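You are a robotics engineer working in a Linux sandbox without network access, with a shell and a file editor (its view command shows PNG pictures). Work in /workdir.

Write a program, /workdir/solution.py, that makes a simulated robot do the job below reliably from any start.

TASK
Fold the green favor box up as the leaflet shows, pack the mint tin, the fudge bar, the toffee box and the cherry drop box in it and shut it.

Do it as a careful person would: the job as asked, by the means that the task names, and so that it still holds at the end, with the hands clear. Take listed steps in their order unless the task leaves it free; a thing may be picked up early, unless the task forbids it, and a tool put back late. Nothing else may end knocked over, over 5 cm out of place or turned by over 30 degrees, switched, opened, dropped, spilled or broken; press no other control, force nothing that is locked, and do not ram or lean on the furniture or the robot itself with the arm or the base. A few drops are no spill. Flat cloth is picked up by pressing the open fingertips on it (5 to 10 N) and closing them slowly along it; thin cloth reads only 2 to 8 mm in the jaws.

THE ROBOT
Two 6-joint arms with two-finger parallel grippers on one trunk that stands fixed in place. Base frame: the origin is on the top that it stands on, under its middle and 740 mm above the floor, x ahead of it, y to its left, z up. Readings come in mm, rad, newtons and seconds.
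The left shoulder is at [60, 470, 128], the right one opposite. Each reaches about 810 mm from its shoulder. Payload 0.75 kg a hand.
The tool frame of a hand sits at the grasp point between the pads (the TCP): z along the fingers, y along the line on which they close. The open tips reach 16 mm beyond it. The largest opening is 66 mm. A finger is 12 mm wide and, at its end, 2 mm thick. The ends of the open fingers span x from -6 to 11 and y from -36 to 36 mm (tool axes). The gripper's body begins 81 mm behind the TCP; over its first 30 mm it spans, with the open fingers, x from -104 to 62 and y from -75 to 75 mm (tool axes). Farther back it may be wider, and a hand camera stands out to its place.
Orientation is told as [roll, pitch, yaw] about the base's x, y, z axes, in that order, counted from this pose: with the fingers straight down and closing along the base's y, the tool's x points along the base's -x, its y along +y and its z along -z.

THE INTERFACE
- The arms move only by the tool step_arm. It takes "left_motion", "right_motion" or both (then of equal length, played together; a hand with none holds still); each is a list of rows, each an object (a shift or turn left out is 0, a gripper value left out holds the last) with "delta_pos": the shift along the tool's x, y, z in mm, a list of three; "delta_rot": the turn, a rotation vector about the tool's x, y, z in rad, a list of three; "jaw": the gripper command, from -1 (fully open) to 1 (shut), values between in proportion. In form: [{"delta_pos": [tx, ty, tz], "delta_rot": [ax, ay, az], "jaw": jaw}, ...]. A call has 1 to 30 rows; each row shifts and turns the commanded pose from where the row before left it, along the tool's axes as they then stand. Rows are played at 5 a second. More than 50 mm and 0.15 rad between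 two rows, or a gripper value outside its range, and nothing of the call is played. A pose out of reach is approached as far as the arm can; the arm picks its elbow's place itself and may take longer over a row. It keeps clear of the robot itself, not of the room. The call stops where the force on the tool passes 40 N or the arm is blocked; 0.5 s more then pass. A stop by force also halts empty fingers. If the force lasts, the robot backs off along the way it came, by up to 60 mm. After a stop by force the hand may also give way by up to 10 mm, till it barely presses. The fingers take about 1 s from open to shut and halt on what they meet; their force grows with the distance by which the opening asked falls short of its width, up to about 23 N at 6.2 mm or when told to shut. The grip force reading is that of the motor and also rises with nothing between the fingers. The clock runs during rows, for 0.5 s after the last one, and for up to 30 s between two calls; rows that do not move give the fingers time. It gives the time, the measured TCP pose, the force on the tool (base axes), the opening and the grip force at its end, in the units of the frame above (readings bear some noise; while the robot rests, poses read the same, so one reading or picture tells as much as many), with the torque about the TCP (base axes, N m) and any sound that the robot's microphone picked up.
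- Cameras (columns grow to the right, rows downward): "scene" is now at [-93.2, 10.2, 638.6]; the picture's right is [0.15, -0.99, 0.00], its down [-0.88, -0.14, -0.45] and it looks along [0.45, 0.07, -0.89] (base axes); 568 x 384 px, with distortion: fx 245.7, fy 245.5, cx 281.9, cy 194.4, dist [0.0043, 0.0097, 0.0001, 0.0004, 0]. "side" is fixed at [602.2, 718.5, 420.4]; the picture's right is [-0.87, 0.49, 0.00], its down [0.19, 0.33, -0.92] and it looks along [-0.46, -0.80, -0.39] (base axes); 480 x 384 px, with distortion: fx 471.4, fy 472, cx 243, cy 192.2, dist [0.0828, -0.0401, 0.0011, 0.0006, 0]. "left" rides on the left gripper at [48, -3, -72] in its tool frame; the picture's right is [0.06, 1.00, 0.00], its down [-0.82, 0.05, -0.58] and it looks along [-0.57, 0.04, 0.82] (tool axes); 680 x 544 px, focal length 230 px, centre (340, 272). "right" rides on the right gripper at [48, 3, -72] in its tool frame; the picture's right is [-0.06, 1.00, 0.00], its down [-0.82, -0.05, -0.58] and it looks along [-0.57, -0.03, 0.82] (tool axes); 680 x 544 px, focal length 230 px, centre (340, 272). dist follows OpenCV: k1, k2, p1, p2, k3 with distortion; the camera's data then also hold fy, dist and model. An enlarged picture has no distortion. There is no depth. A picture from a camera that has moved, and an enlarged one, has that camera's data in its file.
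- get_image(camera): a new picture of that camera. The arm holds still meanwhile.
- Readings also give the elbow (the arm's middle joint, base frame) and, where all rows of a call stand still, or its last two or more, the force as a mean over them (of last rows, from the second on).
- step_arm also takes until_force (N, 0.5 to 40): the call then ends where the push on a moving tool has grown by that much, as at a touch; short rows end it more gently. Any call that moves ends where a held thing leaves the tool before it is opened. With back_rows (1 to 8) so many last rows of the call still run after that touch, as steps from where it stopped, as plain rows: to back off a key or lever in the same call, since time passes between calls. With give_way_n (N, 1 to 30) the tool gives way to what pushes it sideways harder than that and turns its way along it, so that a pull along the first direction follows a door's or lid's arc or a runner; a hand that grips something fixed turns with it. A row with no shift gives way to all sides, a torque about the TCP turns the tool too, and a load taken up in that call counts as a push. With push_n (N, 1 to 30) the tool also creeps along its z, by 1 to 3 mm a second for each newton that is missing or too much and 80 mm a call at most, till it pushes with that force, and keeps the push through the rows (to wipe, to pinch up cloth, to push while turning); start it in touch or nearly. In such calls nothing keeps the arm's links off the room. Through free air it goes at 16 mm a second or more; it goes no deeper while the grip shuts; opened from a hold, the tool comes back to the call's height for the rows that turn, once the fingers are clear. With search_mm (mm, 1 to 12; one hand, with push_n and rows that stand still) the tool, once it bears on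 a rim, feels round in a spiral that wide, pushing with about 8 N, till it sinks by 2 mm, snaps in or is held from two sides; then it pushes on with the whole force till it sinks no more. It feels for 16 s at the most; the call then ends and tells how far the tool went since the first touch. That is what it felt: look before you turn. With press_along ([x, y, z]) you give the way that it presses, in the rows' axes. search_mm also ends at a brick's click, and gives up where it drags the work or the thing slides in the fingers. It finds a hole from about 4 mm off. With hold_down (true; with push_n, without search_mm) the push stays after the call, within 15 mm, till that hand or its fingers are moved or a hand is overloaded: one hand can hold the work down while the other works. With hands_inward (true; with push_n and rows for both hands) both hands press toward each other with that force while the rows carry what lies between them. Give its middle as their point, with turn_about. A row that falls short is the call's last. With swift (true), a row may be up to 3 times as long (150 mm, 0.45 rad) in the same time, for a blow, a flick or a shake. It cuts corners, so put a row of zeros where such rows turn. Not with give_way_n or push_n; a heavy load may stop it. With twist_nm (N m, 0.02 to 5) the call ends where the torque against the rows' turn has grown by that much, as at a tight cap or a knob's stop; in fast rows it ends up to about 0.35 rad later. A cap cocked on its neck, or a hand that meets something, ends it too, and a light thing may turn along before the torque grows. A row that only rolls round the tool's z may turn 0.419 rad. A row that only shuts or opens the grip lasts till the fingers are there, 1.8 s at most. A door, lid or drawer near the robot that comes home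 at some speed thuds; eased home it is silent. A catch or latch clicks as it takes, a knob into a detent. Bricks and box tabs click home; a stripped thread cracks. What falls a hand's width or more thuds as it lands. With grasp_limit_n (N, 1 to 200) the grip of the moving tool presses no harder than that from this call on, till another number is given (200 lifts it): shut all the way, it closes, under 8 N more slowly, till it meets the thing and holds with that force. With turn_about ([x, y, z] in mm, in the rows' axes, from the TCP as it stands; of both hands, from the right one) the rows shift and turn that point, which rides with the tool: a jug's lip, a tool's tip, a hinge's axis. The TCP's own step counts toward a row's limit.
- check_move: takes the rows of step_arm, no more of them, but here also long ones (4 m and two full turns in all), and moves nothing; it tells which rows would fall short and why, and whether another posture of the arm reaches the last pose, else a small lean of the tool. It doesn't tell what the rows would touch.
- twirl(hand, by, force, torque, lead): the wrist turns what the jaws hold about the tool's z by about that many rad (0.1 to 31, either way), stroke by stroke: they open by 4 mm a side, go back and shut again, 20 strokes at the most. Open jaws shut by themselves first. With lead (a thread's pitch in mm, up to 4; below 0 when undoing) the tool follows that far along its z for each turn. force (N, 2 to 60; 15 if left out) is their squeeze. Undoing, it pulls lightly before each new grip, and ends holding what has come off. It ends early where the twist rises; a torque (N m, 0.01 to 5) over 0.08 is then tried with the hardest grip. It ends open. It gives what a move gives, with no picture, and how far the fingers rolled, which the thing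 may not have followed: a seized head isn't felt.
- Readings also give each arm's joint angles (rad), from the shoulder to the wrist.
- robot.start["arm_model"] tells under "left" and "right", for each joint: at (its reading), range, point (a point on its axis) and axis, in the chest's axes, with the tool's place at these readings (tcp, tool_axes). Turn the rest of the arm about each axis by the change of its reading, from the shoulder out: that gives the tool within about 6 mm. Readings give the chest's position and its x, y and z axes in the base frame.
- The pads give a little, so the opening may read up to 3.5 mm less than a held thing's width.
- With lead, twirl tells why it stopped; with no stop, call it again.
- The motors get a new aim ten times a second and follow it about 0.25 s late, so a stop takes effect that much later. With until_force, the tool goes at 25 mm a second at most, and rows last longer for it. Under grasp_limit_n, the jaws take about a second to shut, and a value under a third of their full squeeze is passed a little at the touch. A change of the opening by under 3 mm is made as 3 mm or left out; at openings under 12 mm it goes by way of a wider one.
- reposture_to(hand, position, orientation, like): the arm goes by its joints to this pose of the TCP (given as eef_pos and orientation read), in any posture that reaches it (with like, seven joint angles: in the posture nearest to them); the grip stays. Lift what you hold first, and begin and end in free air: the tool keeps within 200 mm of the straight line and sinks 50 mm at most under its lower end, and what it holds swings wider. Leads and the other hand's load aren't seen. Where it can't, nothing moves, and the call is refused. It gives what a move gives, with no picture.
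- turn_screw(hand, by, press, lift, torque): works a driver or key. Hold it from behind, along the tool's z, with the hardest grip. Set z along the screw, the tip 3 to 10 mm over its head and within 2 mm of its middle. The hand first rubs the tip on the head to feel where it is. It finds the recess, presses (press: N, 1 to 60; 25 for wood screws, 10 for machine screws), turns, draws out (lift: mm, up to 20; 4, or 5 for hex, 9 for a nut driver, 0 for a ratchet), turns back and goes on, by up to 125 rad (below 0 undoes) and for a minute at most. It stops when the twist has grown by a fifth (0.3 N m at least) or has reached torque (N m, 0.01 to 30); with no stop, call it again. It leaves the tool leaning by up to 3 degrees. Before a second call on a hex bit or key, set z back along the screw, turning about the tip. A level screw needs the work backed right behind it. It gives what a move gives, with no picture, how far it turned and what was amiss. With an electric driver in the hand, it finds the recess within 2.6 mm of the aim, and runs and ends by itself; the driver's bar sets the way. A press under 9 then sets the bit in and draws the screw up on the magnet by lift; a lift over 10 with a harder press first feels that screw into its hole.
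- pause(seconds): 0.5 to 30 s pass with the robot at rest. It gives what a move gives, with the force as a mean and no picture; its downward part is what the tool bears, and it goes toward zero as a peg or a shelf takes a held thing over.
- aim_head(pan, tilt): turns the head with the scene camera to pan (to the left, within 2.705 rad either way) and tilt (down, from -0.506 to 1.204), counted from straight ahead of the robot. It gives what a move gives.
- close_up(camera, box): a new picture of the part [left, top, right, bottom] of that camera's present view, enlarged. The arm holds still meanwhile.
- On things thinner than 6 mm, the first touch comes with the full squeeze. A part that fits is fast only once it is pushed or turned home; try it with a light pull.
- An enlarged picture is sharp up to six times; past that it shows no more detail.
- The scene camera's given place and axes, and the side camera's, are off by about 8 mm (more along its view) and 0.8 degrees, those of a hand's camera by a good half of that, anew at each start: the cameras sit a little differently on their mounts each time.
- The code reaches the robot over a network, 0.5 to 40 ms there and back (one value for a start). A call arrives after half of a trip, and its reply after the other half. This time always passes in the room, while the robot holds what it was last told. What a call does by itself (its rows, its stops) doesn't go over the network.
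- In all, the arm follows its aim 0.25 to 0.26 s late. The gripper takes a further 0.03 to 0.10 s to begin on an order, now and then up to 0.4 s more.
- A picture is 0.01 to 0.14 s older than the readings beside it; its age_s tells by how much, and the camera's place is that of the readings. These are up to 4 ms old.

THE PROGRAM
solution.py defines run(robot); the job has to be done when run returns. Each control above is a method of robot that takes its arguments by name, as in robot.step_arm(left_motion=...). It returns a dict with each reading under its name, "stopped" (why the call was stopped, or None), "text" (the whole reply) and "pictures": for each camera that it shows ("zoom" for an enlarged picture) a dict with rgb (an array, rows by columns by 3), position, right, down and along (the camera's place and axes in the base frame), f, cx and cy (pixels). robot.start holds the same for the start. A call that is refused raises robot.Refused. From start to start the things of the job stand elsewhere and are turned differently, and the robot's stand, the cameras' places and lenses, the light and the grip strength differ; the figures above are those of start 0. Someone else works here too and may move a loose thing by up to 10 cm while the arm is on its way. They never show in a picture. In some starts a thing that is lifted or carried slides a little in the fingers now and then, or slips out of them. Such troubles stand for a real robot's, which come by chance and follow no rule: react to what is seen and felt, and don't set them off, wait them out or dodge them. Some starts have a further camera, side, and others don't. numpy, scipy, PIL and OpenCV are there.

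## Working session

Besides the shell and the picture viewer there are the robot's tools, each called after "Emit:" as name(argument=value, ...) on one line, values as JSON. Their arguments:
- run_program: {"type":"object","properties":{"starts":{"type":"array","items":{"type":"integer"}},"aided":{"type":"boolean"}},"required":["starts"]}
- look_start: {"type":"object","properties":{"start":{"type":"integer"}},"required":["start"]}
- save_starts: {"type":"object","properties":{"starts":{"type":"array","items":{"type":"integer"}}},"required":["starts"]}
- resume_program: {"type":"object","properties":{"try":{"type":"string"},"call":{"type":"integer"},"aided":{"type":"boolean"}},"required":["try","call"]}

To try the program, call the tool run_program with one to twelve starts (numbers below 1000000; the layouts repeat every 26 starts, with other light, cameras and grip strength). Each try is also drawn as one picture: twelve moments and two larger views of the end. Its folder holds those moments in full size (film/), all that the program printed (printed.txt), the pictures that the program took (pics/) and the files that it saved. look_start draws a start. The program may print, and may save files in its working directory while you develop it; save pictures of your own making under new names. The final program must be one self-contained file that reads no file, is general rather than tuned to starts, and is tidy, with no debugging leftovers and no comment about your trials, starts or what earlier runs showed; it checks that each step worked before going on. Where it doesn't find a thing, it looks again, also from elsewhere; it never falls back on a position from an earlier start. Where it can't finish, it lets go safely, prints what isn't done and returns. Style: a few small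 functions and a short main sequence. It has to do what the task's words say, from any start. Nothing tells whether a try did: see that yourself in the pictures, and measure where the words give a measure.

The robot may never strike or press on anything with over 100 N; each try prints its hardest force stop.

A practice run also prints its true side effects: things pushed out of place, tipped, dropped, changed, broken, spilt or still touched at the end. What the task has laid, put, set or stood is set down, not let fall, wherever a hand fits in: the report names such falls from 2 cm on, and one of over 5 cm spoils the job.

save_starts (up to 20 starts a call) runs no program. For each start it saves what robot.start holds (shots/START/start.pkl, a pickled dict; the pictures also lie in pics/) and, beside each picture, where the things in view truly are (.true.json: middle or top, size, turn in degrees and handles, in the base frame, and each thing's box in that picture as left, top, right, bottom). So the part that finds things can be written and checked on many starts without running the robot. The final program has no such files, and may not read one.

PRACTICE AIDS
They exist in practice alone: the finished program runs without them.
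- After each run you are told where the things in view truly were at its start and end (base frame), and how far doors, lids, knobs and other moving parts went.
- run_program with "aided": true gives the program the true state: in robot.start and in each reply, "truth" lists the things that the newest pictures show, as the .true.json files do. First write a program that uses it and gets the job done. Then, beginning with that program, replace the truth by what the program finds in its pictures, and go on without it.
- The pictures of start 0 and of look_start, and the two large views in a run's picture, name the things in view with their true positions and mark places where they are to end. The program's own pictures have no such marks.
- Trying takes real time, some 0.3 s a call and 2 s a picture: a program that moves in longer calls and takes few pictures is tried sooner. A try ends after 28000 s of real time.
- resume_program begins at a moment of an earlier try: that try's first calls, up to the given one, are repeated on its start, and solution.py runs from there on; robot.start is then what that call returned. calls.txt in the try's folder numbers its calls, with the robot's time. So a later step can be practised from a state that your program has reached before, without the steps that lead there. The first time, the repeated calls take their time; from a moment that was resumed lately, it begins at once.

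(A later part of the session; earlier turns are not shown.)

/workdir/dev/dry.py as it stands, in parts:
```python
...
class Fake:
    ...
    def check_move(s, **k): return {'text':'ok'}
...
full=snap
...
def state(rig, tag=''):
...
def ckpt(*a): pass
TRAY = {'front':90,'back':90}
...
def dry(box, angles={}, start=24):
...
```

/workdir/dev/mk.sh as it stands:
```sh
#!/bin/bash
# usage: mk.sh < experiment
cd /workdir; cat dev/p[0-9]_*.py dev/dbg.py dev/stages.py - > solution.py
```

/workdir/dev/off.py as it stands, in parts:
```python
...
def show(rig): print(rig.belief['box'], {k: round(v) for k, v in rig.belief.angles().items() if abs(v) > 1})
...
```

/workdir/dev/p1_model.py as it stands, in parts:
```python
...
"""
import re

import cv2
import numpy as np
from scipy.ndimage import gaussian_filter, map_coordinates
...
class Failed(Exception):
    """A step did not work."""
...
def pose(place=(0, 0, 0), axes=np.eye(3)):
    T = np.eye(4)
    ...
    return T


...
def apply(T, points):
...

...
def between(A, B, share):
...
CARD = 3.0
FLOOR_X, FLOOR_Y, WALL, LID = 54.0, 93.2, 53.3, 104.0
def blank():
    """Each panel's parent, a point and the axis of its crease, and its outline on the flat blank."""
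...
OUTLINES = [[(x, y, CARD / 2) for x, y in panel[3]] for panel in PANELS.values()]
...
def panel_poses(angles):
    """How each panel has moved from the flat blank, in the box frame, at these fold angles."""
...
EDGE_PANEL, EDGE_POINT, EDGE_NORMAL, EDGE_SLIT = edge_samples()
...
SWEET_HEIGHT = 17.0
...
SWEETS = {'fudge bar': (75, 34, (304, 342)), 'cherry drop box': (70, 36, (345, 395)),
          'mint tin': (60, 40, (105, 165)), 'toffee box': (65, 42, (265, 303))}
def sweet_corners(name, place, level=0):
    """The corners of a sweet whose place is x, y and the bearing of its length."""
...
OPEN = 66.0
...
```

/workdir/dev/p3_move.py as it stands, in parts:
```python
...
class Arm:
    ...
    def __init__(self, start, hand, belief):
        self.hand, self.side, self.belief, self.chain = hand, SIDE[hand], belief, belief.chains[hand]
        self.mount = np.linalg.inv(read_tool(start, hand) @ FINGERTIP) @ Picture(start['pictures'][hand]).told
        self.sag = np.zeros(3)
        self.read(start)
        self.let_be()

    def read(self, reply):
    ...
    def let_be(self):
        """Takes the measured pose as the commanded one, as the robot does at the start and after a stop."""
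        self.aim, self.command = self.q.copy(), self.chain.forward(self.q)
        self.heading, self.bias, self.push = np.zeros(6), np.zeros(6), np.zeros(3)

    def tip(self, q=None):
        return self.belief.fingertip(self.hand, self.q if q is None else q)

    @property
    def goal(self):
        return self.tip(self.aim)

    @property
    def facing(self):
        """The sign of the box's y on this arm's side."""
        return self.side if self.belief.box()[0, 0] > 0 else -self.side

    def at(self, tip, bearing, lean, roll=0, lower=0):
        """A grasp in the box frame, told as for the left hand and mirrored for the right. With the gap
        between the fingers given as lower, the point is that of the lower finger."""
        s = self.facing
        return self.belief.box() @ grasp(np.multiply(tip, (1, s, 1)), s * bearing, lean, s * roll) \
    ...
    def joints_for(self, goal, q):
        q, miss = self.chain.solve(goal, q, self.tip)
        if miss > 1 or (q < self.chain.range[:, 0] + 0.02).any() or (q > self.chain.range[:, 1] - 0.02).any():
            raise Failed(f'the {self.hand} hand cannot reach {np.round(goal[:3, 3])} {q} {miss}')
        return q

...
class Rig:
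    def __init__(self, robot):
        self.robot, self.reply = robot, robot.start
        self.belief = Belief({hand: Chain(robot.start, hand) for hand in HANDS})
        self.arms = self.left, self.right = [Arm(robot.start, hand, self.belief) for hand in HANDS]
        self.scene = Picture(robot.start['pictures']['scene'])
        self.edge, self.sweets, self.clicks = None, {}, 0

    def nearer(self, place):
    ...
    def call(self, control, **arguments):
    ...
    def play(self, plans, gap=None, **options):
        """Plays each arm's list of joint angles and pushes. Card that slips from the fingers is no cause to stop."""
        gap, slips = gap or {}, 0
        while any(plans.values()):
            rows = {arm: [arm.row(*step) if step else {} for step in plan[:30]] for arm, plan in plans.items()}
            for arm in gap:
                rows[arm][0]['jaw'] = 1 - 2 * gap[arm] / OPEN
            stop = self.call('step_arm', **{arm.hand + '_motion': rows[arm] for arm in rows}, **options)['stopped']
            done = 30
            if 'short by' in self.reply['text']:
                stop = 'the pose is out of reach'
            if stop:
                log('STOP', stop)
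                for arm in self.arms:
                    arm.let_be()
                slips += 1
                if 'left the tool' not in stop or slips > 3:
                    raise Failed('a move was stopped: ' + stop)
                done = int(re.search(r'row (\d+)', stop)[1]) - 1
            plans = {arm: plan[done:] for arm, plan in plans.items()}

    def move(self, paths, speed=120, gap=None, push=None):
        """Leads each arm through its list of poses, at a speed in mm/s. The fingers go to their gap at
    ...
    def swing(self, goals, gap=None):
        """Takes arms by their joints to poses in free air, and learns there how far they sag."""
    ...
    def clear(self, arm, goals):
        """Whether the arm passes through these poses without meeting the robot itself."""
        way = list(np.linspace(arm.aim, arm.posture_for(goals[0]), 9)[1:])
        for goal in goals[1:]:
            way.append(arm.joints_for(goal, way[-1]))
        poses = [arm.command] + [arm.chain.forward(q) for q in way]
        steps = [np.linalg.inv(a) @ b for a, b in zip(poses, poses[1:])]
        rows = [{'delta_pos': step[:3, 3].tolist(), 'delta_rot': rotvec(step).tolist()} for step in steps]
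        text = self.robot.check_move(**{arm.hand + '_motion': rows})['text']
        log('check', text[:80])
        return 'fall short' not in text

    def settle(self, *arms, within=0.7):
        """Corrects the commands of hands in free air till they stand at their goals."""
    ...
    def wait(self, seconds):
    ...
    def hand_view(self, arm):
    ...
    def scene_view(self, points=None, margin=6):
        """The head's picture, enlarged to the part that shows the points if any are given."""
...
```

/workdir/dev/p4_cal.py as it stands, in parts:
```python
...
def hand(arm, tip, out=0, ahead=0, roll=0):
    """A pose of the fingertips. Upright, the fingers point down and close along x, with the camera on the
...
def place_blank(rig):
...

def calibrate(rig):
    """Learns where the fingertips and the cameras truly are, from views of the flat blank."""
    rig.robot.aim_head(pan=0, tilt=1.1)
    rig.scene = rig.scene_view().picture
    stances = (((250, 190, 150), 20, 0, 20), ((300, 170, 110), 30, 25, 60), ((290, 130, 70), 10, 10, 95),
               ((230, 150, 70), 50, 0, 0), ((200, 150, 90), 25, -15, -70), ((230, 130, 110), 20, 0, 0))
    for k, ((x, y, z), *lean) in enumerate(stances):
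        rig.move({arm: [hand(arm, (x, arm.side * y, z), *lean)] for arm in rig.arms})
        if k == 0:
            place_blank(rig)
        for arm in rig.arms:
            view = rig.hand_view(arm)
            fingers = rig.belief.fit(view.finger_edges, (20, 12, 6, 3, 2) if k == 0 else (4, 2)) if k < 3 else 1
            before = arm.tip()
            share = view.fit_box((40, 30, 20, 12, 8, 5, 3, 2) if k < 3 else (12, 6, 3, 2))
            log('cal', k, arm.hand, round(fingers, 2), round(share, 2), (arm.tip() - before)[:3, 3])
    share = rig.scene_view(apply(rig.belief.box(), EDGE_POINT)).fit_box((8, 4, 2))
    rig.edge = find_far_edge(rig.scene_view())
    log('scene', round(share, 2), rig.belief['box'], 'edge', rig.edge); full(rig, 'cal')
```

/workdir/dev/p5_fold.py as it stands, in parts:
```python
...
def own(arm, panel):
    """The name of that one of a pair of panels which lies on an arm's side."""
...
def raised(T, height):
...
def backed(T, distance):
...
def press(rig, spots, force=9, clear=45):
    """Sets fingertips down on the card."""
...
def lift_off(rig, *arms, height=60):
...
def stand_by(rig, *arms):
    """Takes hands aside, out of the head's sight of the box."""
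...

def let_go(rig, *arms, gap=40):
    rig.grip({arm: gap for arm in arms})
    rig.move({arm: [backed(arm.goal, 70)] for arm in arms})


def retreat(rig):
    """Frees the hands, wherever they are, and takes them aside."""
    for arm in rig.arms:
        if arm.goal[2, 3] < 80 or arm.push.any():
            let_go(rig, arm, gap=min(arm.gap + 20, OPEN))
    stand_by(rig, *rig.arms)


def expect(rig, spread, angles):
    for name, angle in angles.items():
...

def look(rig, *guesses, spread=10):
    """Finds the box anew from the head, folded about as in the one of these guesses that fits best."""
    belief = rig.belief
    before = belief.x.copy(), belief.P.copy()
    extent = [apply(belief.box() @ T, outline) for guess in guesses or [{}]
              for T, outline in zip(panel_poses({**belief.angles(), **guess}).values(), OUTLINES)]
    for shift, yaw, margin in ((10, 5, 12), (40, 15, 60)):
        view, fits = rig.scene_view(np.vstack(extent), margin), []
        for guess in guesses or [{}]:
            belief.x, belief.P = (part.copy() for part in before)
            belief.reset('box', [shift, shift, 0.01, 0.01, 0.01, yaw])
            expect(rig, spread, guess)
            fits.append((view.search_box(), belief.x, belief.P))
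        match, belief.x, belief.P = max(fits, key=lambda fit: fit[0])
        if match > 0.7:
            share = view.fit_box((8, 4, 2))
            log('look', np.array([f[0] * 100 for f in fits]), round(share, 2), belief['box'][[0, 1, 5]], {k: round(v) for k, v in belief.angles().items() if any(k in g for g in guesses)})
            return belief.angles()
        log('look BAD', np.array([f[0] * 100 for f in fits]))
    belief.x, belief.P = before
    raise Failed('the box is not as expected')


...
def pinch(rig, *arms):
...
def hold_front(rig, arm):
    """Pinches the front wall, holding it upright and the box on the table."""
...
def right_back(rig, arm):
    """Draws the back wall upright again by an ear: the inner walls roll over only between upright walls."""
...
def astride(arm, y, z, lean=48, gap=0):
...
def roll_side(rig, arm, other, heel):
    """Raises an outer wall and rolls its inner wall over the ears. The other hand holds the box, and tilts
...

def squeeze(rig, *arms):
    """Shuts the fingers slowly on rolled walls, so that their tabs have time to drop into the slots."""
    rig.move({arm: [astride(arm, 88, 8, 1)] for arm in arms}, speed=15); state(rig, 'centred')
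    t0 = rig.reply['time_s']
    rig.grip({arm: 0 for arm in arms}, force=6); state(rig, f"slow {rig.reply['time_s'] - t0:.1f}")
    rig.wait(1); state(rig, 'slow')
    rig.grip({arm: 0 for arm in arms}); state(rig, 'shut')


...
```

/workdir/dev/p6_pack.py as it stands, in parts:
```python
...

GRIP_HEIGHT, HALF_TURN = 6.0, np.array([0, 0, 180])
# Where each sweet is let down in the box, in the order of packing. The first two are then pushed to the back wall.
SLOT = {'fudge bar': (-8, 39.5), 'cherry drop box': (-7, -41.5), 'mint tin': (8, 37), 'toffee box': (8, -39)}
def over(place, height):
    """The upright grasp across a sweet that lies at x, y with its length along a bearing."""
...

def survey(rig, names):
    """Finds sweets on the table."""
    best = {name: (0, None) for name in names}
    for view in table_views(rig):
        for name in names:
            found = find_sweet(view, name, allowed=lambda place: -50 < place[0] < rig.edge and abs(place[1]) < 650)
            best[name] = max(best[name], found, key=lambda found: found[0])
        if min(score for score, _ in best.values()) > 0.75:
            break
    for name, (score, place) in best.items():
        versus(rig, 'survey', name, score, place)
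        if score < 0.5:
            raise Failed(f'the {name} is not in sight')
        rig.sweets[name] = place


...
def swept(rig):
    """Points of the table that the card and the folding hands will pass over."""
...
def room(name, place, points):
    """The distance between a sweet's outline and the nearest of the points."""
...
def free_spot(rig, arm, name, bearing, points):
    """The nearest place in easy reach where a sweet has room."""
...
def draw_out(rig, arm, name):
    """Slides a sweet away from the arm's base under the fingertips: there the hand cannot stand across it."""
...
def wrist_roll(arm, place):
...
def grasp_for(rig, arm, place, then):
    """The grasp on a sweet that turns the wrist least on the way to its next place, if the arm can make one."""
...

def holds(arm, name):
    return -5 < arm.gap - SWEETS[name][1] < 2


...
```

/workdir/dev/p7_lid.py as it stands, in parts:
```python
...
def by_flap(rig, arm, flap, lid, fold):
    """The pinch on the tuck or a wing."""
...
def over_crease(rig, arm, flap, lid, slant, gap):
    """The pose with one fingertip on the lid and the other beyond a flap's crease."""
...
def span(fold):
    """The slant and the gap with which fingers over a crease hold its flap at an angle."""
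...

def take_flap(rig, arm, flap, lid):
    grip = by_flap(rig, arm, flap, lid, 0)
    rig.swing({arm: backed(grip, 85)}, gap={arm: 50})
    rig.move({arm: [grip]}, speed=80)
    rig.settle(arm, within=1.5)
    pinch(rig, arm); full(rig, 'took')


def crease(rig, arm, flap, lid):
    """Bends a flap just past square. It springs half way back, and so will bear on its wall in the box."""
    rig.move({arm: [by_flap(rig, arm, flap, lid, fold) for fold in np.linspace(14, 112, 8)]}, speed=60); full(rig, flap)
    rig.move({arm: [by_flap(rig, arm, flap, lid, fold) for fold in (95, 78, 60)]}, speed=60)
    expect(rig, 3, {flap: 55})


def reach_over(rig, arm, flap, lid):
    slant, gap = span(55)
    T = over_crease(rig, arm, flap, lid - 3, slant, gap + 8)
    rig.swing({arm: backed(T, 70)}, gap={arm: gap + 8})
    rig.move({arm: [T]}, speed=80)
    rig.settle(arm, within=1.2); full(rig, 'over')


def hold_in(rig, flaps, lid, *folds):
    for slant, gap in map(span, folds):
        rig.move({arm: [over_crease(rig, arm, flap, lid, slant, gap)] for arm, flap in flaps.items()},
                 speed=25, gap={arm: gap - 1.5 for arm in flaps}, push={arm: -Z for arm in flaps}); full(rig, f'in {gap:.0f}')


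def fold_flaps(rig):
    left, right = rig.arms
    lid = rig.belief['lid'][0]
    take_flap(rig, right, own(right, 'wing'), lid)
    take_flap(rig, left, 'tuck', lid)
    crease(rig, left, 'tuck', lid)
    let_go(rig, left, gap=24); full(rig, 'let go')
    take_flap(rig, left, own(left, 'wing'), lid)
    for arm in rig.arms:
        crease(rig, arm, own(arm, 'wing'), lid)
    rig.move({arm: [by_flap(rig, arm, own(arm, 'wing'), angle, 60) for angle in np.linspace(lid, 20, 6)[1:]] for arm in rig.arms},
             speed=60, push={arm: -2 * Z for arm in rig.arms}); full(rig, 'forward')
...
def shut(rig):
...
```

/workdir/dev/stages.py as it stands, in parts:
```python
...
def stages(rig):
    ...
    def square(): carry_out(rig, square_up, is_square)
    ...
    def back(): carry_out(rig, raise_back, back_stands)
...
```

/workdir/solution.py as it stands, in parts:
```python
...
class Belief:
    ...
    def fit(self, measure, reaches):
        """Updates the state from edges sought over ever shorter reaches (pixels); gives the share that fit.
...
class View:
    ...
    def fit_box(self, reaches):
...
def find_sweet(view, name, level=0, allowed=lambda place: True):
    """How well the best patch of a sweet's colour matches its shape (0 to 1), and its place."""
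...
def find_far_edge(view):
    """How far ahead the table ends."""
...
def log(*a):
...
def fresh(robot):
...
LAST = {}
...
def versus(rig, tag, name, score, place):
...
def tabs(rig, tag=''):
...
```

```bash
cd /workdir; cp -r dev /tmp/dev_bak2; python3 - <<'E'
p='/workdir/dev/p5_fold.py'; s=open(p).read()
a=s.index('def squeeze('); 
s=s[:a].rstrip('\n')+'''
    for gap, z in ((44, 18), (40, 7), (30, 7), (22, 7), (14, 7)):
        rig.move({arm: [astride(arm, 96, z, 1, gap)]}, speed=40, gap={arm: gap}); state(rig, f'gap {gap}')
    seat_tabs(rig, arm)


def seat_tabs(rig, *arms):
    """Squeezes rolled walls and leans inward, so that the inner fingertips drive the tabs into their slots."""
    rig.grip({arm: 0 for arm in arms}); tabs(rig, 'shut')
    rig.move({arm: [astride(arm, 90, 8, lean) for lean in (-7, 0)] for arm in arms}, speed=8); state(rig, 'seated'); tabs(rig)


def straddle(rig, *arms):
    rig.swing({arm: astride(arm, 90, 90, 0) for arm in arms}, gap={arm: 34 for arm in arms})
    rig.move({arm: [astride(arm, 90, 8, 0)] for arm in arms}, speed=60)
    seat_tabs(rig, *arms)


def fold_sides(rig):
    left, right = rig.arms
    if rig.belief[own(left, 'outer')] > 80:
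        straddle(rig, left)
    else:
        hold_front(rig, right)
        right_back(rig, left)
        roll_side(rig, left, right, 205)
        let_go(rig, right)
    if rig.belief[own(right, 'outer')] < 80:
        roll_side(rig, right, left, 95)
    let_go(rig, left, right, gap=30)


def sides_stand(rig):
    def side(mark, *angles):
        return {panel + mark: angle for panel, angle in zip(('outer', 'top', 'inner'), angles)}

    states = ((90, 88, 92), (45, 45, 45), (0, 0, 0))
    angles = look(rig, *({**side('+', *a), **side('-', *b)} for a in states for b in states), spread=3)
    return min(angles['outer+'], angles['outer-']) > 80


def lock_sides(rig):
    """Presses the rolled walls home."""
    if not tabs_have_clicked(rig):
        straddle(rig, *rig.arms)
        let_go(rig, *rig.arms, gap=30)
    spots = {arm: arm.at((6, 89, 56), 90, 0, 180) for arm in rig.arms}
    rig.swing({arm: raised(T, 40) for arm, T in spots.items()}, gap={arm: 44 for arm in rig.arms})
    press(rig, spots, 8, clear=20); state(rig, 'pressed')
    lift_off(rig, *rig.arms, height=40); tabs(rig, 'lifted')


def tabs_have_clicked(rig):
    return rig.clicks >= 4
'''
s=s.replace('''def retreat(rig):
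    """Frees the hands, wherever they are, and takes them aside."""
    for arm in rig.arms:
        if arm.goal[2, 3] < 80 or arm.push.any():
            let_go(rig, arm, gap=min(arm.gap + 20, OPEN))
    stand_by(rig, *rig.arms)


''','')
s=s.replace('''def look(rig, *guesses, spread=10):
    """Finds the box anew from the head, folded about as in the one of these guesses that fits best."""
    belief = rig.belief
    before = belief.x.copy(), belief.P.copy()
    extent = [apply(belief.box() @ T, outline) for guess in guesses or [{}]
              for T, outline in zip(panel_poses({**belief.angles(), **guess}).values(), OUTLINES)]
    for shift, yaw, margin in ((10, 5, 12), (40, 15, 60)):
        view, fits = rig.scene_view(np.vstack(extent), margin), []
''','''def look(rig, *guesses, spread=10, arm=None):
    """Finds the box anew, from the head or an arm, folded about as in the one of these guesses that fits best."""
    belief = rig.belief
    before = belief.x.copy(), belief.P.copy()
    extent = [apply(belief.box() @ T, outline) for guess in guesses or [{}]
              for T, outline in zip(panel_poses({**belief.angles(), **guess}).values(), OUTLINES)]
    for shift, yaw, margin in ((10, 5, 12), (40, 15, 60)):
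        view, fits = rig.hand_view(arm) if arm else rig.scene_view(np.vstack(extent), margin), []
''')
open(p,'w').write(s)

p='/workdir/dev/p3_move.py'; s=open(p).read()
s=s.replace("self.sag = np.zeros(3)\n","self.sag, self.taken_from = np.zeros(3), None\n")
s=s.replace("if 'left the tool' not in stop or slips > 3:","if 'left the tool' not in stop or slips > 3 or any(arm.taken_from is not None for arm in plans):")
s=s.replace("text = self.robot.check_move(**{arm.hand + '_motion': rows})['text']\n        log('check', text[:80])\n        return 'fall short' not in text","return 'fall short' not in self.call('check_move', **{arm.hand + '_motion': rows})['text']")
s=s.replace("raise Failed(f'the {self.hand} hand cannot reach {np.round(goal[:3, 3])} {q} {miss}')","log('IK', q, miss) if DEBUG_IK else 0\n            raise Failed(f'the {self.hand} hand cannot reach {np.round(goal[:3, 3])}')".replace("log('IK', q, miss) if DEBUG_IK else 0\n            ",""))
open(p,'w').write(s)

p='/workdir/dev/p4_cal.py'; s=open(p).read()
a=s.index('def calibrate(')
s=s[:a]+'''def calibrate(rig):
    """Learns where the fingertips and the cameras truly are, from views of the flat blank."""
    rig.call('aim_head', pan=0, tilt=1.1)
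    rig.scene = rig.scene_view().picture
    stances = (((250, 190, 150), 20, 0, 20), ((300, 170, 110), 30, 25, 60), ((290, 130, 70), 10, 10, 95),
               ((230, 150, 70), 50, 0, 0), ((200, 150, 90), 25, -15, -70), ((230, 130, 110), 20, 0, 0))
    for k, ((x, y, z), *lean) in enumerate(stances):
        rig.move({arm: [hand(arm, (x, arm.side * y, z), *lean)] for arm in rig.arms}, gap={arm: OPEN for arm in rig.arms})
        if k == 0:
            place_blank(rig)
        for arm in rig.arms:
            view = rig.hand_view(arm)
            if k < 3:
                rig.belief.fit(view.finger_edges, (20, 12, 6, 3, 2) if k == 0 else (4, 2))
            arm.fit = view.fit_box((40, 30, 20, 12, 8, 5, 3, 2) if k < 3 else (12, 6, 3, 2))
            log('cal', k, arm.hand, round(arm.fit, 2))
    rig.scene_view(apply(rig.belief.box(), EDGE_POINT)).fit_box((8, 4, 2))
    rig.edge = find_far_edge(rig.scene_view())
    log('scene', rig.belief['box'], 'edge', rig.edge)


def is_calibrated(rig):
    return min(arm.fit for arm in rig.arms) > 0.35
'''
open(p,'w').write(s)
p='/workdir/dev/p3_move.py'; s=open(p).read()
s=s.replace("self.sag, self.taken_from = np.zeros(3), None\n","self.sag, self.fit, self.taken_from = np.zeros(3), 0, None\n")
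open(p,'w').write(s)

p='/workdir/dev/p6_pack.py'; s=open(p).read()
a=s.index('def holds(')
s=s[:a]+'''def check_hold(arm, name):
    if not -5 < arm.gap - SWEETS[name][1] < 2:
        raise Failed(f'the {name} is not in the hand')


def take(rig, arm, name, then):
    """Grips a sweet and lifts it a little."""
    place = grasp_for(rig, arm, rig.sweets[name], then)
    if place is None:
        draw_out(rig, arm, name)
        raise Failed(f'the {name} lay too near the arm')
    rig.swing({arm: over(place, 80)}, gap={arm: OPEN})
    rig.move({arm: [over(place, 45)]})
    score, seen = find_sweet(rig.hand_view(arm), name); versus(rig, 'hover', name, score, seen)
    if score > 0.6:
        seen[2] = place[2] + (seen[2] - place[2] + 90) % 180 - 90
    if score <= 0.6 or np.abs(seen - place).max() > 12:
        raise Failed(f'the {name} is not where it was')
    rig.move({arm: [over(seen, 25)]}, speed=60)
    rig.settle(arm, within=1.2)
    rig.move({arm: [over(seen, GRIP_HEIGHT)]}, speed=50)
    rig.settle(arm, within=1.5)
    rig.grip({arm: 0}); state(rig, 'gripped')
    check_hold(arm, name)
    arm.taken_from = seen
    rig.move({arm: [over(seen, CARRY_HEIGHT)]}, speed=60)


def set_down(rig, arm, name, spot, level):
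    """Lets a held sweet down at a spot, allowing for how it sits in the fingers."""
    check_hold(arm, name)
    tip = arm.tip()[:3]
    score, seen = find_sweet(rig.hand_view(arm), name, tip[2, 3] - GRIP_HEIGHT,
                             lambda place: np.hypot(*(place - tip[:2, 3])) < 35); versus(rig, 'in hand', name, score, seen)
    along = np.clip((seen[:2] - tip[:2, 3]) @ tip[:2, 0], -15, 15) if score > 0.7 else 0
    down = over(spot, level + GRIP_HEIGHT) @ pose((-along, 0, 0)); log('along', round(along, 1))
    rig.move({arm: [raised(down, 20)]}, speed=80)
    rig.settle(arm)
    rig.move({arm: [down]}, speed=40); state(rig, 'down')
    arm.taken_from = None
    rig.grip({arm: SWEETS[name][1] + 4})
    rig.move({arm: [raised(down, 25)]}, speed=80)


def rise(rig, arm, height=90):
    rig.move({arm: [raised(arm.goal, max(1, height - arm.goal[2, 3]))]})


def in_the_way(rig):
    points = swept(rig)
    return [name for name, place in rig.sweets.items() if room(name, place, points) < 12]


def clear_table(rig):
    """Moves the sweets that lie where the box will be folded."""
    if not rig.sweets:
        survey(rig, SWEETS)
    for name in in_the_way(rig):
        arm = rig.nearer(rig.sweets[name])
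        spot = free_spot(rig, arm, name, -90 * arm.side, swept(rig)); log('spot', name, spot)
        spot = min(spot, spot + HALF_TURN, key=lambda option: abs(wrist_roll(arm, option)))
        take(rig, arm, name, spot)
        rig.swing({arm: over(spot, CARRY_HEIGHT)})
        set_down(rig, arm, name, spot, 0)
        rig.sweets[name] = spot
        rise(rig, arm)
        stand_by(rig, arm)


def table_is_clear(rig):
    survey(rig, SWEETS)
    return not in_the_way(rig)


def shove(rig, arm, name):
    """Pushes a sweet in the box against the back wall with the shut fingers."""
    (x, y), width = SLOT[name], SWEETS[name][1]
    ahead, home = (rig.belief.box() @ over((a, y, 90 * arm.facing), 9) for a in (x + width / 2 + 14, width - 50))
    rig.move({arm: [raised(arm.goal, 1), raised(ahead, 25)]}, gap={arm: 0}, speed=40)
    rig.move({arm: [ahead, home]}, speed=50); state(rig, 'shoved')
    rig.move({arm: [raised(between(home, ahead, 0.2), 10)]})


def find_in_box(rig, name):
    """A sweet's place in the box frame, if it lies in the box."""
    box = rig.belief.box()

    def local(place):
        return apply(np.linalg.inv(box), (*place[:2], 0))[:2]

    view = rig.scene_view(apply(box, [(x, y, z) for x in (-90, 90) for y in (-140, 140) for z in (0, WALL)]))
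    score, place = find_sweet(view, name, CARD, lambda place: (np.abs(local(place)) < (FLOOR_X, FLOOR_Y)).all())
    log('  in box', name, round(score, 2), place if place is None else local(place))
    return np.r_[local(place), place[2] - rig.belief['box'][5]] if score > 0.5 else None


def arrange(rig, name, place):
    """Slides a sweet that lies amiss in the box to its place, under the fingertips."""
    box, (x, y) = rig.belief.box(), SLOT[name]
    arm = rig.nearer(apply(box, (x, y, 0)))
    touch, goal = (box @ over((*at[:2], bearing), CARD + SWEET_HEIGHT - 1) for at, bearing in (
        (place, 90 * arm.facing + (place[2] % 180 - 90)), ((x if x > 0 else -33, y), 90 * arm.facing)))
    rig.swing({arm: raised(touch, 70)}, gap={arm: 18})
    press(rig, {arm: touch}, 3, clear=20); state(rig, 'on it')
    rig.move({arm: [goal]}, speed=40, push={arm: arm.push}); state(rig, 'arranged')
    lift_off(rig, arm, height=70)


def pack(rig, name):
    if rig.amiss is not None:
        return arrange(rig, name, rig.amiss)
    survey(rig, [name])
    arm, box, (x, y) = rig.nearer(rig.sweets[name]), rig.belief.box(), SLOT[name]
    door, spot = (np.r_[apply(box, (x, b, 0))[:2], rig.belief['box'][5] + 90 * arm.facing] for b in (170 * arm.facing, y))
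    take(rig, arm, name, spot)
    rig.swing({arm: over(door, CARRY_HEIGHT)})
    check_hold(arm, name)
    rig.move({arm: [over(door, 72), over(spot, 72)]})
    set_down(rig, arm, name, spot, CARD + (4 if x > 0 else 0))
    if x < 0:
        shove(rig, arm, name)
    rise(rig, arm); state(rig, 'packed')


def is_packed(rig, name):
    """Whether a sweet lies in its row, clear of where the tuck and the wings go."""
    look(rig, {'lid': rig.belief['lid'][0]}, spread=4)
    rig.amiss = place = find_in_box(rig, name)
    if place is None:
        return False
    _, y, _ = np.abs(sweet_corners(name, place)).max(0)
    if place[0] < (22 if SLOT[name][0] > 0 else -25) and y < 83 and abs(place[1] - SLOT[name][1]) < 15:
        rig.amiss = None
        del rig.sweets[name]
    return rig.amiss is None
'''
s=s.replace("GRIP_HEIGHT, HALF_TURN = 6.0, np.array([0, 0, 180])","GRIP_HEIGHT, CARRY_HEIGHT, HALF_TURN = 6.0, 32.0, np.array([0, 0, 180])")
open(p,'w').write(s)
p='/workdir/dev/p3_move.py'; s=open(p).read()
s=s.replace("self.edge, self.sweets, self.clicks = None, {}, 0","self.edge, self.sweets, self.amiss, self.clicks = None, {}, None, 0")
open(p,'w').write(s)

p='/workdir/dev/p7_lid.py'; s=open(p).read()
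a=s.index('def take_flap(')
s=s[:a]+'''def take_flap(rig, arm, flap, lid):
    grip = by_flap(rig, arm, flap, lid, rig.belief[flap][0])
    rig.swing({arm: backed(grip, 85)}, gap={arm: 50})
    rig.move({arm: [grip]}, speed=80)
    rig.settle(arm, within=1.5)
    pinch(rig, arm); full(rig, 'took')


def crease(rig, arm, flap, lid):
    """Bends a flap just past square. It springs half way back, and so will bear on its wall in the box."""
    if rig.belief[flap] < 40:
        rig.move({arm: [by_flap(rig, arm, flap, lid, fold) for fold in np.linspace(rig.belief[flap][0], 112, 9)[1:]]}, speed=60); full(rig, flap)
        rig.move({arm: [by_flap(rig, arm, flap, lid, fold) for fold in (95, 78, 60)]}, speed=60)
        expect(rig, 3, {flap: 55})


def reach_over(rig, arm, flap, lid):
    slant, gap = span(55)
    T = over_crease(rig, arm, flap, lid - 3, slant, gap + 8)
    rig.swing({arm: backed(T, 70)}, gap={arm: gap + 8})
    rig.move({arm: [T]}, speed=80)
    rig.settle(arm, within=1.2); full(rig, 'over')


def hold_in(rig, flaps, lid, *folds, push=-Z):
    for slant, gap in map(span, folds):
        rig.move({arm: [over_crease(rig, arm, flap, lid, slant, gap)] for arm, flap in flaps.items()},
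                 speed=25, gap={arm: gap - 1.5 for arm in flaps}, push={arm: push for arm in flaps}); full(rig, f'in {gap:.0f}')


def bend_flaps(rig):
    """Creases the tuck and the wings, and brings the lid forward by the wings."""
    left, right = rig.arms
    lid = rig.belief['lid'][0]
    take_flap(rig, right, own(right, 'wing'), lid)
    if rig.belief['tuck'] < 40:
        take_flap(rig, left, 'tuck', lid)
        crease(rig, left, 'tuck', lid)
        let_go(rig, left, gap=24); full(rig, 'let go')
    take_flap(rig, left, own(left, 'wing'), lid)
    for arm in rig.arms:
        crease(rig, arm, own(arm, 'wing'), lid)
    rig.move({arm: [by_flap(rig, arm, own(arm, 'wing'), angle, 60) for angle in np.linspace(lid, 20, 6)[1:]]
              for arm in rig.arms}, speed=60, push={arm: -2 * Z for arm in rig.arms}); full(rig, 'forward')
    expect(rig, 3, {'lid': 18})


def lead_wings_in(rig):
    """Holds the wings in and lowers the lid till they are between the side walls."""
    wings = {arm: own(arm, 'wing') for arm in rig.arms}
    for arm in rig.arms[::-1]:
        let_go(rig, arm, gap=24); full(rig, 'let go')
        stand_by(rig, arm)
        reach_over(rig, arm, wings[arm], 18)
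        hold_in(rig, {arm: wings[arm]}, 18, 68)
    hold_in(rig, wings, 18, 85, 100)
    rig.move({arm: [over_crease(rig, arm, flap, lid, *span(100)) for lid in (27, 36, 45, 55)] for arm, flap in wings.items()},
             speed=40, push={arm: -3 * Z for arm in wings}); state(rig, 'wings'); ckpt(rig, 'wings')
    expect(rig, 3, {'lid': 52, 'wing+': 90, 'wing-': 90})


def leave_wing(rig, arm):
    if arm.push.any():
        hold_in(rig, {arm: own(arm, 'wing')}, 53, 80)
        rig.move({arm: [backed(arm.goal, 70)]}); full(rig, 'let go')


def lead_tuck_in(rig):
    """Holds the tuck in and lowers the lid home, with the other hand as a stop behind the box."""
    left, right = rig.arms
    forward, lid = rig.belief.box()[:3, 0], rig.belief['lid'][0]
    leave_wing(rig, left)
    reach_over(rig, left, 'tuck', lid)
    hold_in(rig, {left: 'tuck'}, lid, 55)
    leave_wing(rig, right)
    stop = right.at((-62, 5, 42), 155, 24, -155)
    behind = pose(-12 * forward) @ stop
    rig.swing({right: backed(behind, 60)}, gap={right: 50})
    rig.move({right: [behind]}, speed=80)
    rig.move({right: [stop]}, speed=25); state(rig, 'stop')
    hold_in(rig, {left: 'tuck'}, 52, 72, 88, 100, 110, 120, push=-0.7 * forward - 2 * Z)
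    slant, gap = span(120)
    rig.move({left: [over_crease(rig, left, 'tuck', lid, slant, gap) for lid in (63, 71)]}, speed=40,
             push={left: -0.7 * forward - 3 * Z}); state(rig, 'in')
    rig.move({left: [over_crease(rig, left, 'tuck', *step, gap) for step in ((72, 55), (74, 78), (82, 98), (91, 102))],
              right: [stop, stop, behind, behind]}, speed=40, push={left: -4 * Z}); full(rig, 'shut')
    rig.wait(3)
    lift_off(rig, left, right); state(rig, 'off')


def shut_lid(rig):
    """Takes the lid on from wherever it stands."""
    if rig.belief['lid'] < 40:
        bend_flaps(rig)
        lead_wings_in(rig)
    if rig.belief['lid'] < 72:
        return lead_tuck_in(rig)
    spot = rig.left.at((35, 0, WALL + CARD), 90, 10)
    rig.swing({rig.left: raised(spot, 60)}, gap={rig.left: 40})
    press(rig, {rig.left: spot}, 6)
    lift_off(rig, rig.left)


def is_shut(rig):
    """Looks from above, then from the side: only there does a lid that is ajar show."""
    def flaps(lid, tuck, wings):
        return {'lid': lid, 'tuck': tuck, 'wing+': wings, 'wing-': wings}

    lowered = flaps(90, 88, 88), flaps(64, 55, 88), flaps(50, 55, 55)
    if look(rig, *lowered, flaps(0, 55, 55), flaps(-40, 55, 55), flaps(-40, 0, 0))['lid'] > 40:
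        rig.swing({rig.left: rig.left.at((0, 230, 80), 90, 25)}, gap={rig.left: OPEN})
        look(rig, *lowered, spread=6, arm=rig.left)
        stand_by(rig, rig.left)
    return rig.belief['lid'] > 84 and min(rig.belief['wing+'], rig.belief['wing-']) > 70
'''
open(p,'w').write(s)
open('/workdir/dev/p8_run.py','w').write('''

# ---------------------------------------------------------------- the job

def retreat(rig):
    """Frees the hands, wherever they are, and takes them aside. A sweet still in a hand is put back."""
    for arm in rig.arms:
        place, arm.taken_from = arm.taken_from, None
        if place is not None and arm.gap > 10:
            rise(rig, arm, 72)
            rig.swing({arm: over(place, 72)})
            rig.move({arm: [over(place, GRIP_HEIGHT)]}, speed=60)
        if arm.goal[2, 3] < 80 or arm.push.any() or 1 < arm.gap < 10:
            let_go(rig, arm, gap=min(arm.gap + 20, OPEN))
    stand_by(rig, *rig.arms)


def carry_out(rig, act, is_done, tries):
    for _ in range(tries):
        try:
            act(rig)
        except Failed as trouble:
            print('Trouble:', trouble); log('TROUBLE', trouble); state(rig, 'trouble')
        retreat(rig)
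        if is_done(rig):
            return
        log('NOT DONE')
    raise Failed(f'no success in {tries} tries')


STEPS = [
    ('find the box', calibrate, is_calibrated, 2),
    ('make room on the table', clear_table, table_is_clear, 10),
    ('lay the box to the edge', square_up, is_square, 3),
    ('fold the front wall', raise_front, front_stands, 3),
    ('turn the box round', turn_round, is_turned, 3),
    ('fold the back wall', raise_back, back_stands, 3),
    ('fold the ears', fold_ears, ears_are_in, 3),
    ('fold the side walls', fold_sides, sides_stand, 3),
    ('lock the tabs', lock_sides, tabs_have_clicked, 3),
    *((f'pack the {name}', partial(pack, name=name), partial(is_packed, name=name), 7) for name in SLOT),
    ('shut the lid', shut_lid, is_shut, 4),
]


def run(robot):
    rig = Rig(robot)
    for k, (_, act, is_done, tries) in enumerate(STEPS):
        try:
            carry_out(rig, act, is_done, tries)
        except (Failed, robot.Refused) as trouble:
            with suppress(Failed, robot.Refused):
                retreat(rig)
            print(f'Stopped: {trouble}. Not done:', '; '.join(step[0] for step in STEPS[k:]))
            return
    print('The box is folded, packed and shut.')
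''')
p='/workdir/dev/p1_model.py'; s=open(p).read()
s=s.replace("import re\n","import re\nfrom contextlib import suppress\nfrom functools import partial\n")
open(p,'w').write(s)
open('/workdir/dev/stages.py','w').write('''
TAGS = 'cal clear square front turned back ears sides locked fudge cherry mint toffee done'.split()
def go(rig, first='cal', last='done'):
    for tag, (_, act, is_done, tries) in list(zip(TAGS, STEPS))[TAGS.index(first):TAGS.index(last) + 1]:
        carry_out(rig, act, is_done, tries); state(rig, '## ' + tag); ckpt(rig, tag)
    log('   ALL', {k[:9]: int(round(v)) for k, v in LAST.items() if np.ndim(v) == 0 and abs(v) > 2})
''')
E
cat dev/dry.py; dev/mk.sh <<'E'
def experiment(robot): go(fresh(robot))
E
python3 -m pyflakes solution.py 2>&1 | head -20; python3 -c "import ast;ast.parse(open('/workdir/solution.py').read())"
```

```text
# dry run: a fake robot that follows commands exactly; checks reach, joint limits and the clearance of swings
import pickle, sys, numpy as np, glob
src=''.join(open(f).read() for f in sorted(glob.glob('/workdir/dev/p[0-9]_*.py'))+['/workdir/dev/dbg.py'])
import os; os.chdir('/workdir/tmp')
__name__='__main__'
exec(src)
class Fake:
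    class Refused(Exception): pass
    def __init__(s, start): s.start=start; s.rig=None; s.t=0
    def rep(s, dt=0):
        s.t+=dt; r={'stopped':None,'text':'','time_s':s.t}
        for a in s.rig.arms:
            T=a.chain.forward(a.aim); r[a.hand+'_eef_pos']=T[:3,3]; r[a.hand+'_orientation']=Rotation.from_matrix(T[:3,:3]@np.diag([-1.,1,-1])).as_euler('xyz')
            r[a.hand+'_joint angles']=np.insert(a.aim,2,0); r[a.hand+'_finger_gap']=GAP[a.hand]; r[a.hand+'_force']=[0,0,0]
        return r
    def step_arm(s, **k):
        for h in HANDS:
            for r in k.get(h+'_motion',[]):
                if 'jaw' in r: GAP[h]=max(2,(1-r['jaw'])*33)
                if np.linalg.norm(r.get('delta_pos',0))>50 or np.linalg.norm(r.get('delta_rot',0))>0.15: print('ROW TOO LONG',h,r)
        return s.rep(0.5+0.2*len([v for kk,v in k.items() if 'motion' in kk][0]))
    def pause(s, seconds): return s.rep(seconds)
    def check_move(s, **k): return {'text':'ok'}
GAP={'left':66,'right':66}
def look(*a,**k): return 1
def snap(rig, tag='', *a, **k): state(rig,tag)
full=snap
VERBOSE=True
def state(rig, tag=''):
    if VERBOSE: print(f'{tag:10s} t{rig.reply["time_s"]:.0f}', *[f"{a.hand[0]} q{np.round(np.degrees(a.aim)).astype(int)}" for a in rig.arms])
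def ckpt(*a): pass
TRAY = {'front':90,'back':90}
for m_ in '+-': TRAY.update({'front ear'+m_:90,'back ear'+m_:90,'outer'+m_:89.5,'top'+m_:81,'inner'+m_:98})
def dry(box, angles={}, start=24):
    f=Fake(pickle.load(open(f'/workdir/shots/{start}/start.pkl','rb'))); rig=fresh(f); f.rig=rig
    rig.belief.x[rig.belief.index['box']]=box[0],box[1],0,0,0,box[2]; expect(rig,1,angles); return rig
exec(sys.stdin.read())
python3.13: No module named pyflakes
```

```bash
cd /workdir; python3 - <<'E'
p='/workdir/dev/p8_run.py'; s=open(p).read()
a=s.index('def retreat('); b=s.index('STEPS = [')
s=s[:a]+'''def free_hands(rig):
    """Lets go of whatever the hands are at. A sweet that is still in a hand is put back first."""
    for arm in rig.arms:
        place, arm.taken_from = arm.taken_from, None
        with suppress(Failed):
            if place is not None:
                rig.grip({arm: 0})
                if arm.gap > 10:
                    rise(rig, arm, 72)
                    rig.swing({arm: over(place, 72)})
                    rig.move({arm: [over(place, GRIP_HEIGHT)]}, speed=60)
            if not arm.is_aside:
                let_go(rig, arm, gap=min(arm.gap + 20, OPEN))


def retreat(rig):
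    for arm in rig.arms:
        if arm.goal[2, 3] < 90:
            rise(rig, arm)
    stand_by(rig, *rig.arms)


def carry_out(rig, act, is_done, tries):
    for _ in range(tries):
        try:
            act(rig)
        except Failed as trouble:
            print('Trouble:', trouble); log('TROUBLE', trouble); state(rig, 'trouble')
            free_hands(rig)
        retreat(rig)
        if is_done(rig):
            return
        log('NOT DONE')
    raise Failed(f'no success in {tries} tries')


'''+s[b:]
s=s.replace("""            with suppress(Failed, robot.Refused):
                retreat(rig)
""","""            with suppress(Failed, robot.Refused):
                free_hands(rig)
                retreat(rig)
""")
open(p,'w').write(s)
p='/workdir/dev/p3_move.py'; s=open(p).read()
s=s.replace('''    @property
    def facing(self):''','''    @property
    def is_aside(self):
        return self.goal[2, 3] > 160 and abs(self.goal[1, 3]) > 280

    @property
    def facing(self):''')
open(p,'w').write(s)
p='/workdir/dev/p7_lid.py'; s=open(p).read()
s=s.replace("    if arm.push.any():\n","    if not arm.is_aside:\n")
open(p,'w').write(s)
p='/workdir/dev/p6_pack.py'; s=open(p).read()
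s=s.replace('''def survey(rig, names):
    """Finds sweets on the table."""
''','''def in_box(rig, place):
    return (np.abs(apply(np.linalg.inv(rig.belief.box()), (*place, 0))[:2]) < (FLOOR_X, FLOOR_Y)).all()


def on_table(rig, place):
    return -50 < place[0] < rig.edge and abs(place[1]) < 650 and not in_box(rig, place)


def survey(rig, names):
    """Finds sweets on the table."""
''')
s=s.replace("find_sweet(view, name, allowed=lambda place: -50 < place[0] < rig.edge and abs(place[1]) < 650)","find_sweet(view, name, 0, partial(on_table, rig))")
a=s.index('def find_in_box('); b=s.index('def arrange(')
s=s[:a]+'''def find_in_box(rig, name):
    """A sweet's place in the box frame, if it lies in the box."""
    box = rig.belief.box()
    view = rig.scene_view(apply(box, [(x, y, z) for x in (-90, 90) for y in (-140, 140) for z in (0, WALL)]))
    score, place = find_sweet(view, name, CARD, partial(in_box, rig)); log('  in box', name, round(score, 2))
    if score > 0.5:
        return np.r_[apply(np.linalg.inv(box), (*place[:2], 0))[:2], place[2] - rig.belief['box'][5]]


'''+s[b:]
s=s.replace("    rig.amiss = place = find_in_box(rig, name)\n","    rig.amiss = place = find_in_box(rig, name); log('   at', place)\n")
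s=s.replace("    rise(rig, arm); state(rig, 'packed')\n","")
s=s.replace('''        rise(rig, arm)
        stand_by(rig, arm)
''','''        retreat(rig)
''')
a=s.index('def rise('); b=s.index('def in_the_way(')
s=s[:a]+s[b:]
open(p,'w').write(s)
p='/workdir/dev/p8_run.py'; s=open(p).read()
a=s.index('def retreat('); b=s.index('def carry_out(')
s=s[:a]+s[b:]
open(p,'w').write(s)
p='/workdir/dev/p5_fold.py'; s=open(p).read()
s=s.replace('''def let_go(rig,''','''def rise(rig, arm, height):
    if arm.goal[2, 3] < height:
        rig.move({arm: [raised(arm.goal, height - arm.goal[2, 3])]})


def retreat(rig):
    for arm in rig.arms:
        rise(rig, arm, 90)
    stand_by(rig, *rig.arms)


def let_go(rig,''')
open(p,'w').write(s)
E
cat > dev/undef.py <<'E'
import ast,sys,builtins
src=open(sys.argv[1]).read(); t=ast.parse(src); D=set(dir(builtins))
for n in ast.walk(t):
    if isinstance(n,(ast.FunctionDef,ast.ClassDef)): D.add(n.name)
    elif isinstance(n,ast.Name) and isinstance(n.ctx,ast.Store): D.add(n.id)
    elif isinstance(n,ast.arg): D.add(n.arg)
    elif isinstance(n,ast.alias): D.add((n.asname or n.name).split('.')[0])
    elif isinstance(n,ast.ExceptHandler) and n.name: D.add(n.name)
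U={n.id for n in ast.walk(t) if isinstance(n,ast.Name) and isinstance(n.ctx,ast.Load)}|{n.attr for n in ast.walk(t) if isinstance(n,ast.Attribute)}
print('undefined',{n.id for n in ast.walk(t) if isinstance(n,ast.Name) and n.id not in D})
print('unused',[n.name for n in ast.walk(t) if isinstance(n,(ast.FunctionDef,ast.ClassDef)) and n.name not in U and not n.name.startswith('__')]+[x.id for n in t.body if isinstance(n,ast.Assign) for tg in n.targets for x in ast.walk(tg) if isinstance(x,ast.Name) and x.id not in U])
E
dev/mk.sh <<'E'
def experiment(robot): go(fresh(robot))
E
python3 dev/undef.py solution.py
python3 dev/dry.py <<'E'
VERBOSE=False
def tabs(*a): pass
def check_hold(*a): pass
for bx in ((230,0,-180),(250,-5,-183)):
    rig=dry(bx,{**TRAY,'lid':-41}); rig.clicks=0; rig.edge=350
    stand_by(rig,*rig.arms); print('straddle'); lock_sides(rig); retreat(rig)
    print('arrange')
    for n,pl in (('fudge bar',np.array([0,30,70.])),('toffee box',np.array([25,-45,-70.])),('cherry drop box',np.array([-20,-50,100.]))):
        arrange(rig,n,pl); retreat(rig)
    print('lid'); shut_lid(rig); retreat(rig)
    expect(rig,1,{'lid':64,'tuck':55}); print('retuck'); shut_lid(rig); retreat(rig)
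    expect(rig,1,{'lid':80,'tuck':88}); print('press'); shut_lid(rig); retreat(rig)
    print('peer'); rig.swing({rig.left: rig.left.at((0, 230, 80), 90, 25)}, gap={rig.left: OPEN}); print(np.degrees(rig.left.aim)); retreat(rig)
    expect(rig,1,{'lid':-30,'tuck':55,'wing+':55,'wing-':55}); print('again'); shut_lid(rig); retreat(rig)
E
```

```text
undefined set()
unused ['run', 'overlay', 'true_box', 'truth_line', 'restore', 'snap', 'run', 'LID']
straddle
  CLOSE {('l', 'hand'): (13, 'rail', '3/16'), ('r', 'hand'): (13, 'rail', '3/16')}
arrange
lid
pinch [2]
pinch [2]
pinch [2]
  CLOSE {('r', 'hand'): (6, 'cam', '3/9')}
  CLOSE {('l', 'tuck'): (13, 'f-', '0/12'), ('l', 'hand'): (7, 'rail', '0/12'), ('r', 'hand'): (6, 'rail', '0/12')}
retuck
  CLOSE {('l', 'hand'): (7, 'rail', '0/12'), ('r', 'hand'): (6, 'rail', '0/12')}
press
peer
[ 41.8 -16.6 137.8  26.5  44.8 -64.9]
again
pinch [2]
pinch [2]
  CLOSE {('r', 'hand'): (6, 'cam', '3/9')}
  CLOSE {('l', 'tuck'): (13, 'f-', '0/12'), ('l', 'hand'): (7, 'rail', '0/12'), ('r', 'hand'): (6, 'rail', '0/12')}
straddle
  CLOSE {('l', 'hand'): (13, 'rail', '3/16'), ('r', 'hand'): (13, 'rail', '3/16')}
arrange
lid
pinch [2]
pinch [2]
pinch [2]
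  CLOSE {('r', 'hand'): (5, 'cam', '3/9')}
  CLOSE {('l', 'lid'): (13, 'f+', '0/12'), ('l', 'tuck'): (13, 'f-', '0/12'), ('l', 'hand'): (9, 'rail', '0/12'), ('r', 'hand'): (7, 'rail', '0/12')}
retuck
  CLOSE {('l', 'hand'): (9, 'rail', '0/12'), ('r', 'hand'): (7, 'rail', '0/12')}
press
peer
[ 37.3 -10.5 132.   28.2  47.5 -73. ]
again
pinch [2]
pinch [2]
  CLOSE {('r', 'hand'): (5, 'cam', '3/9')}
  CLOSE {('l', 'lid'): (13, 'f+', '0/12'), ('l', 'tuck'): (13, 'f-', '0/12'), ('l', 'hand'): (9, 'rail', '0/12'), ('r', 'hand'): (7, 'rail', '0/12')}
```

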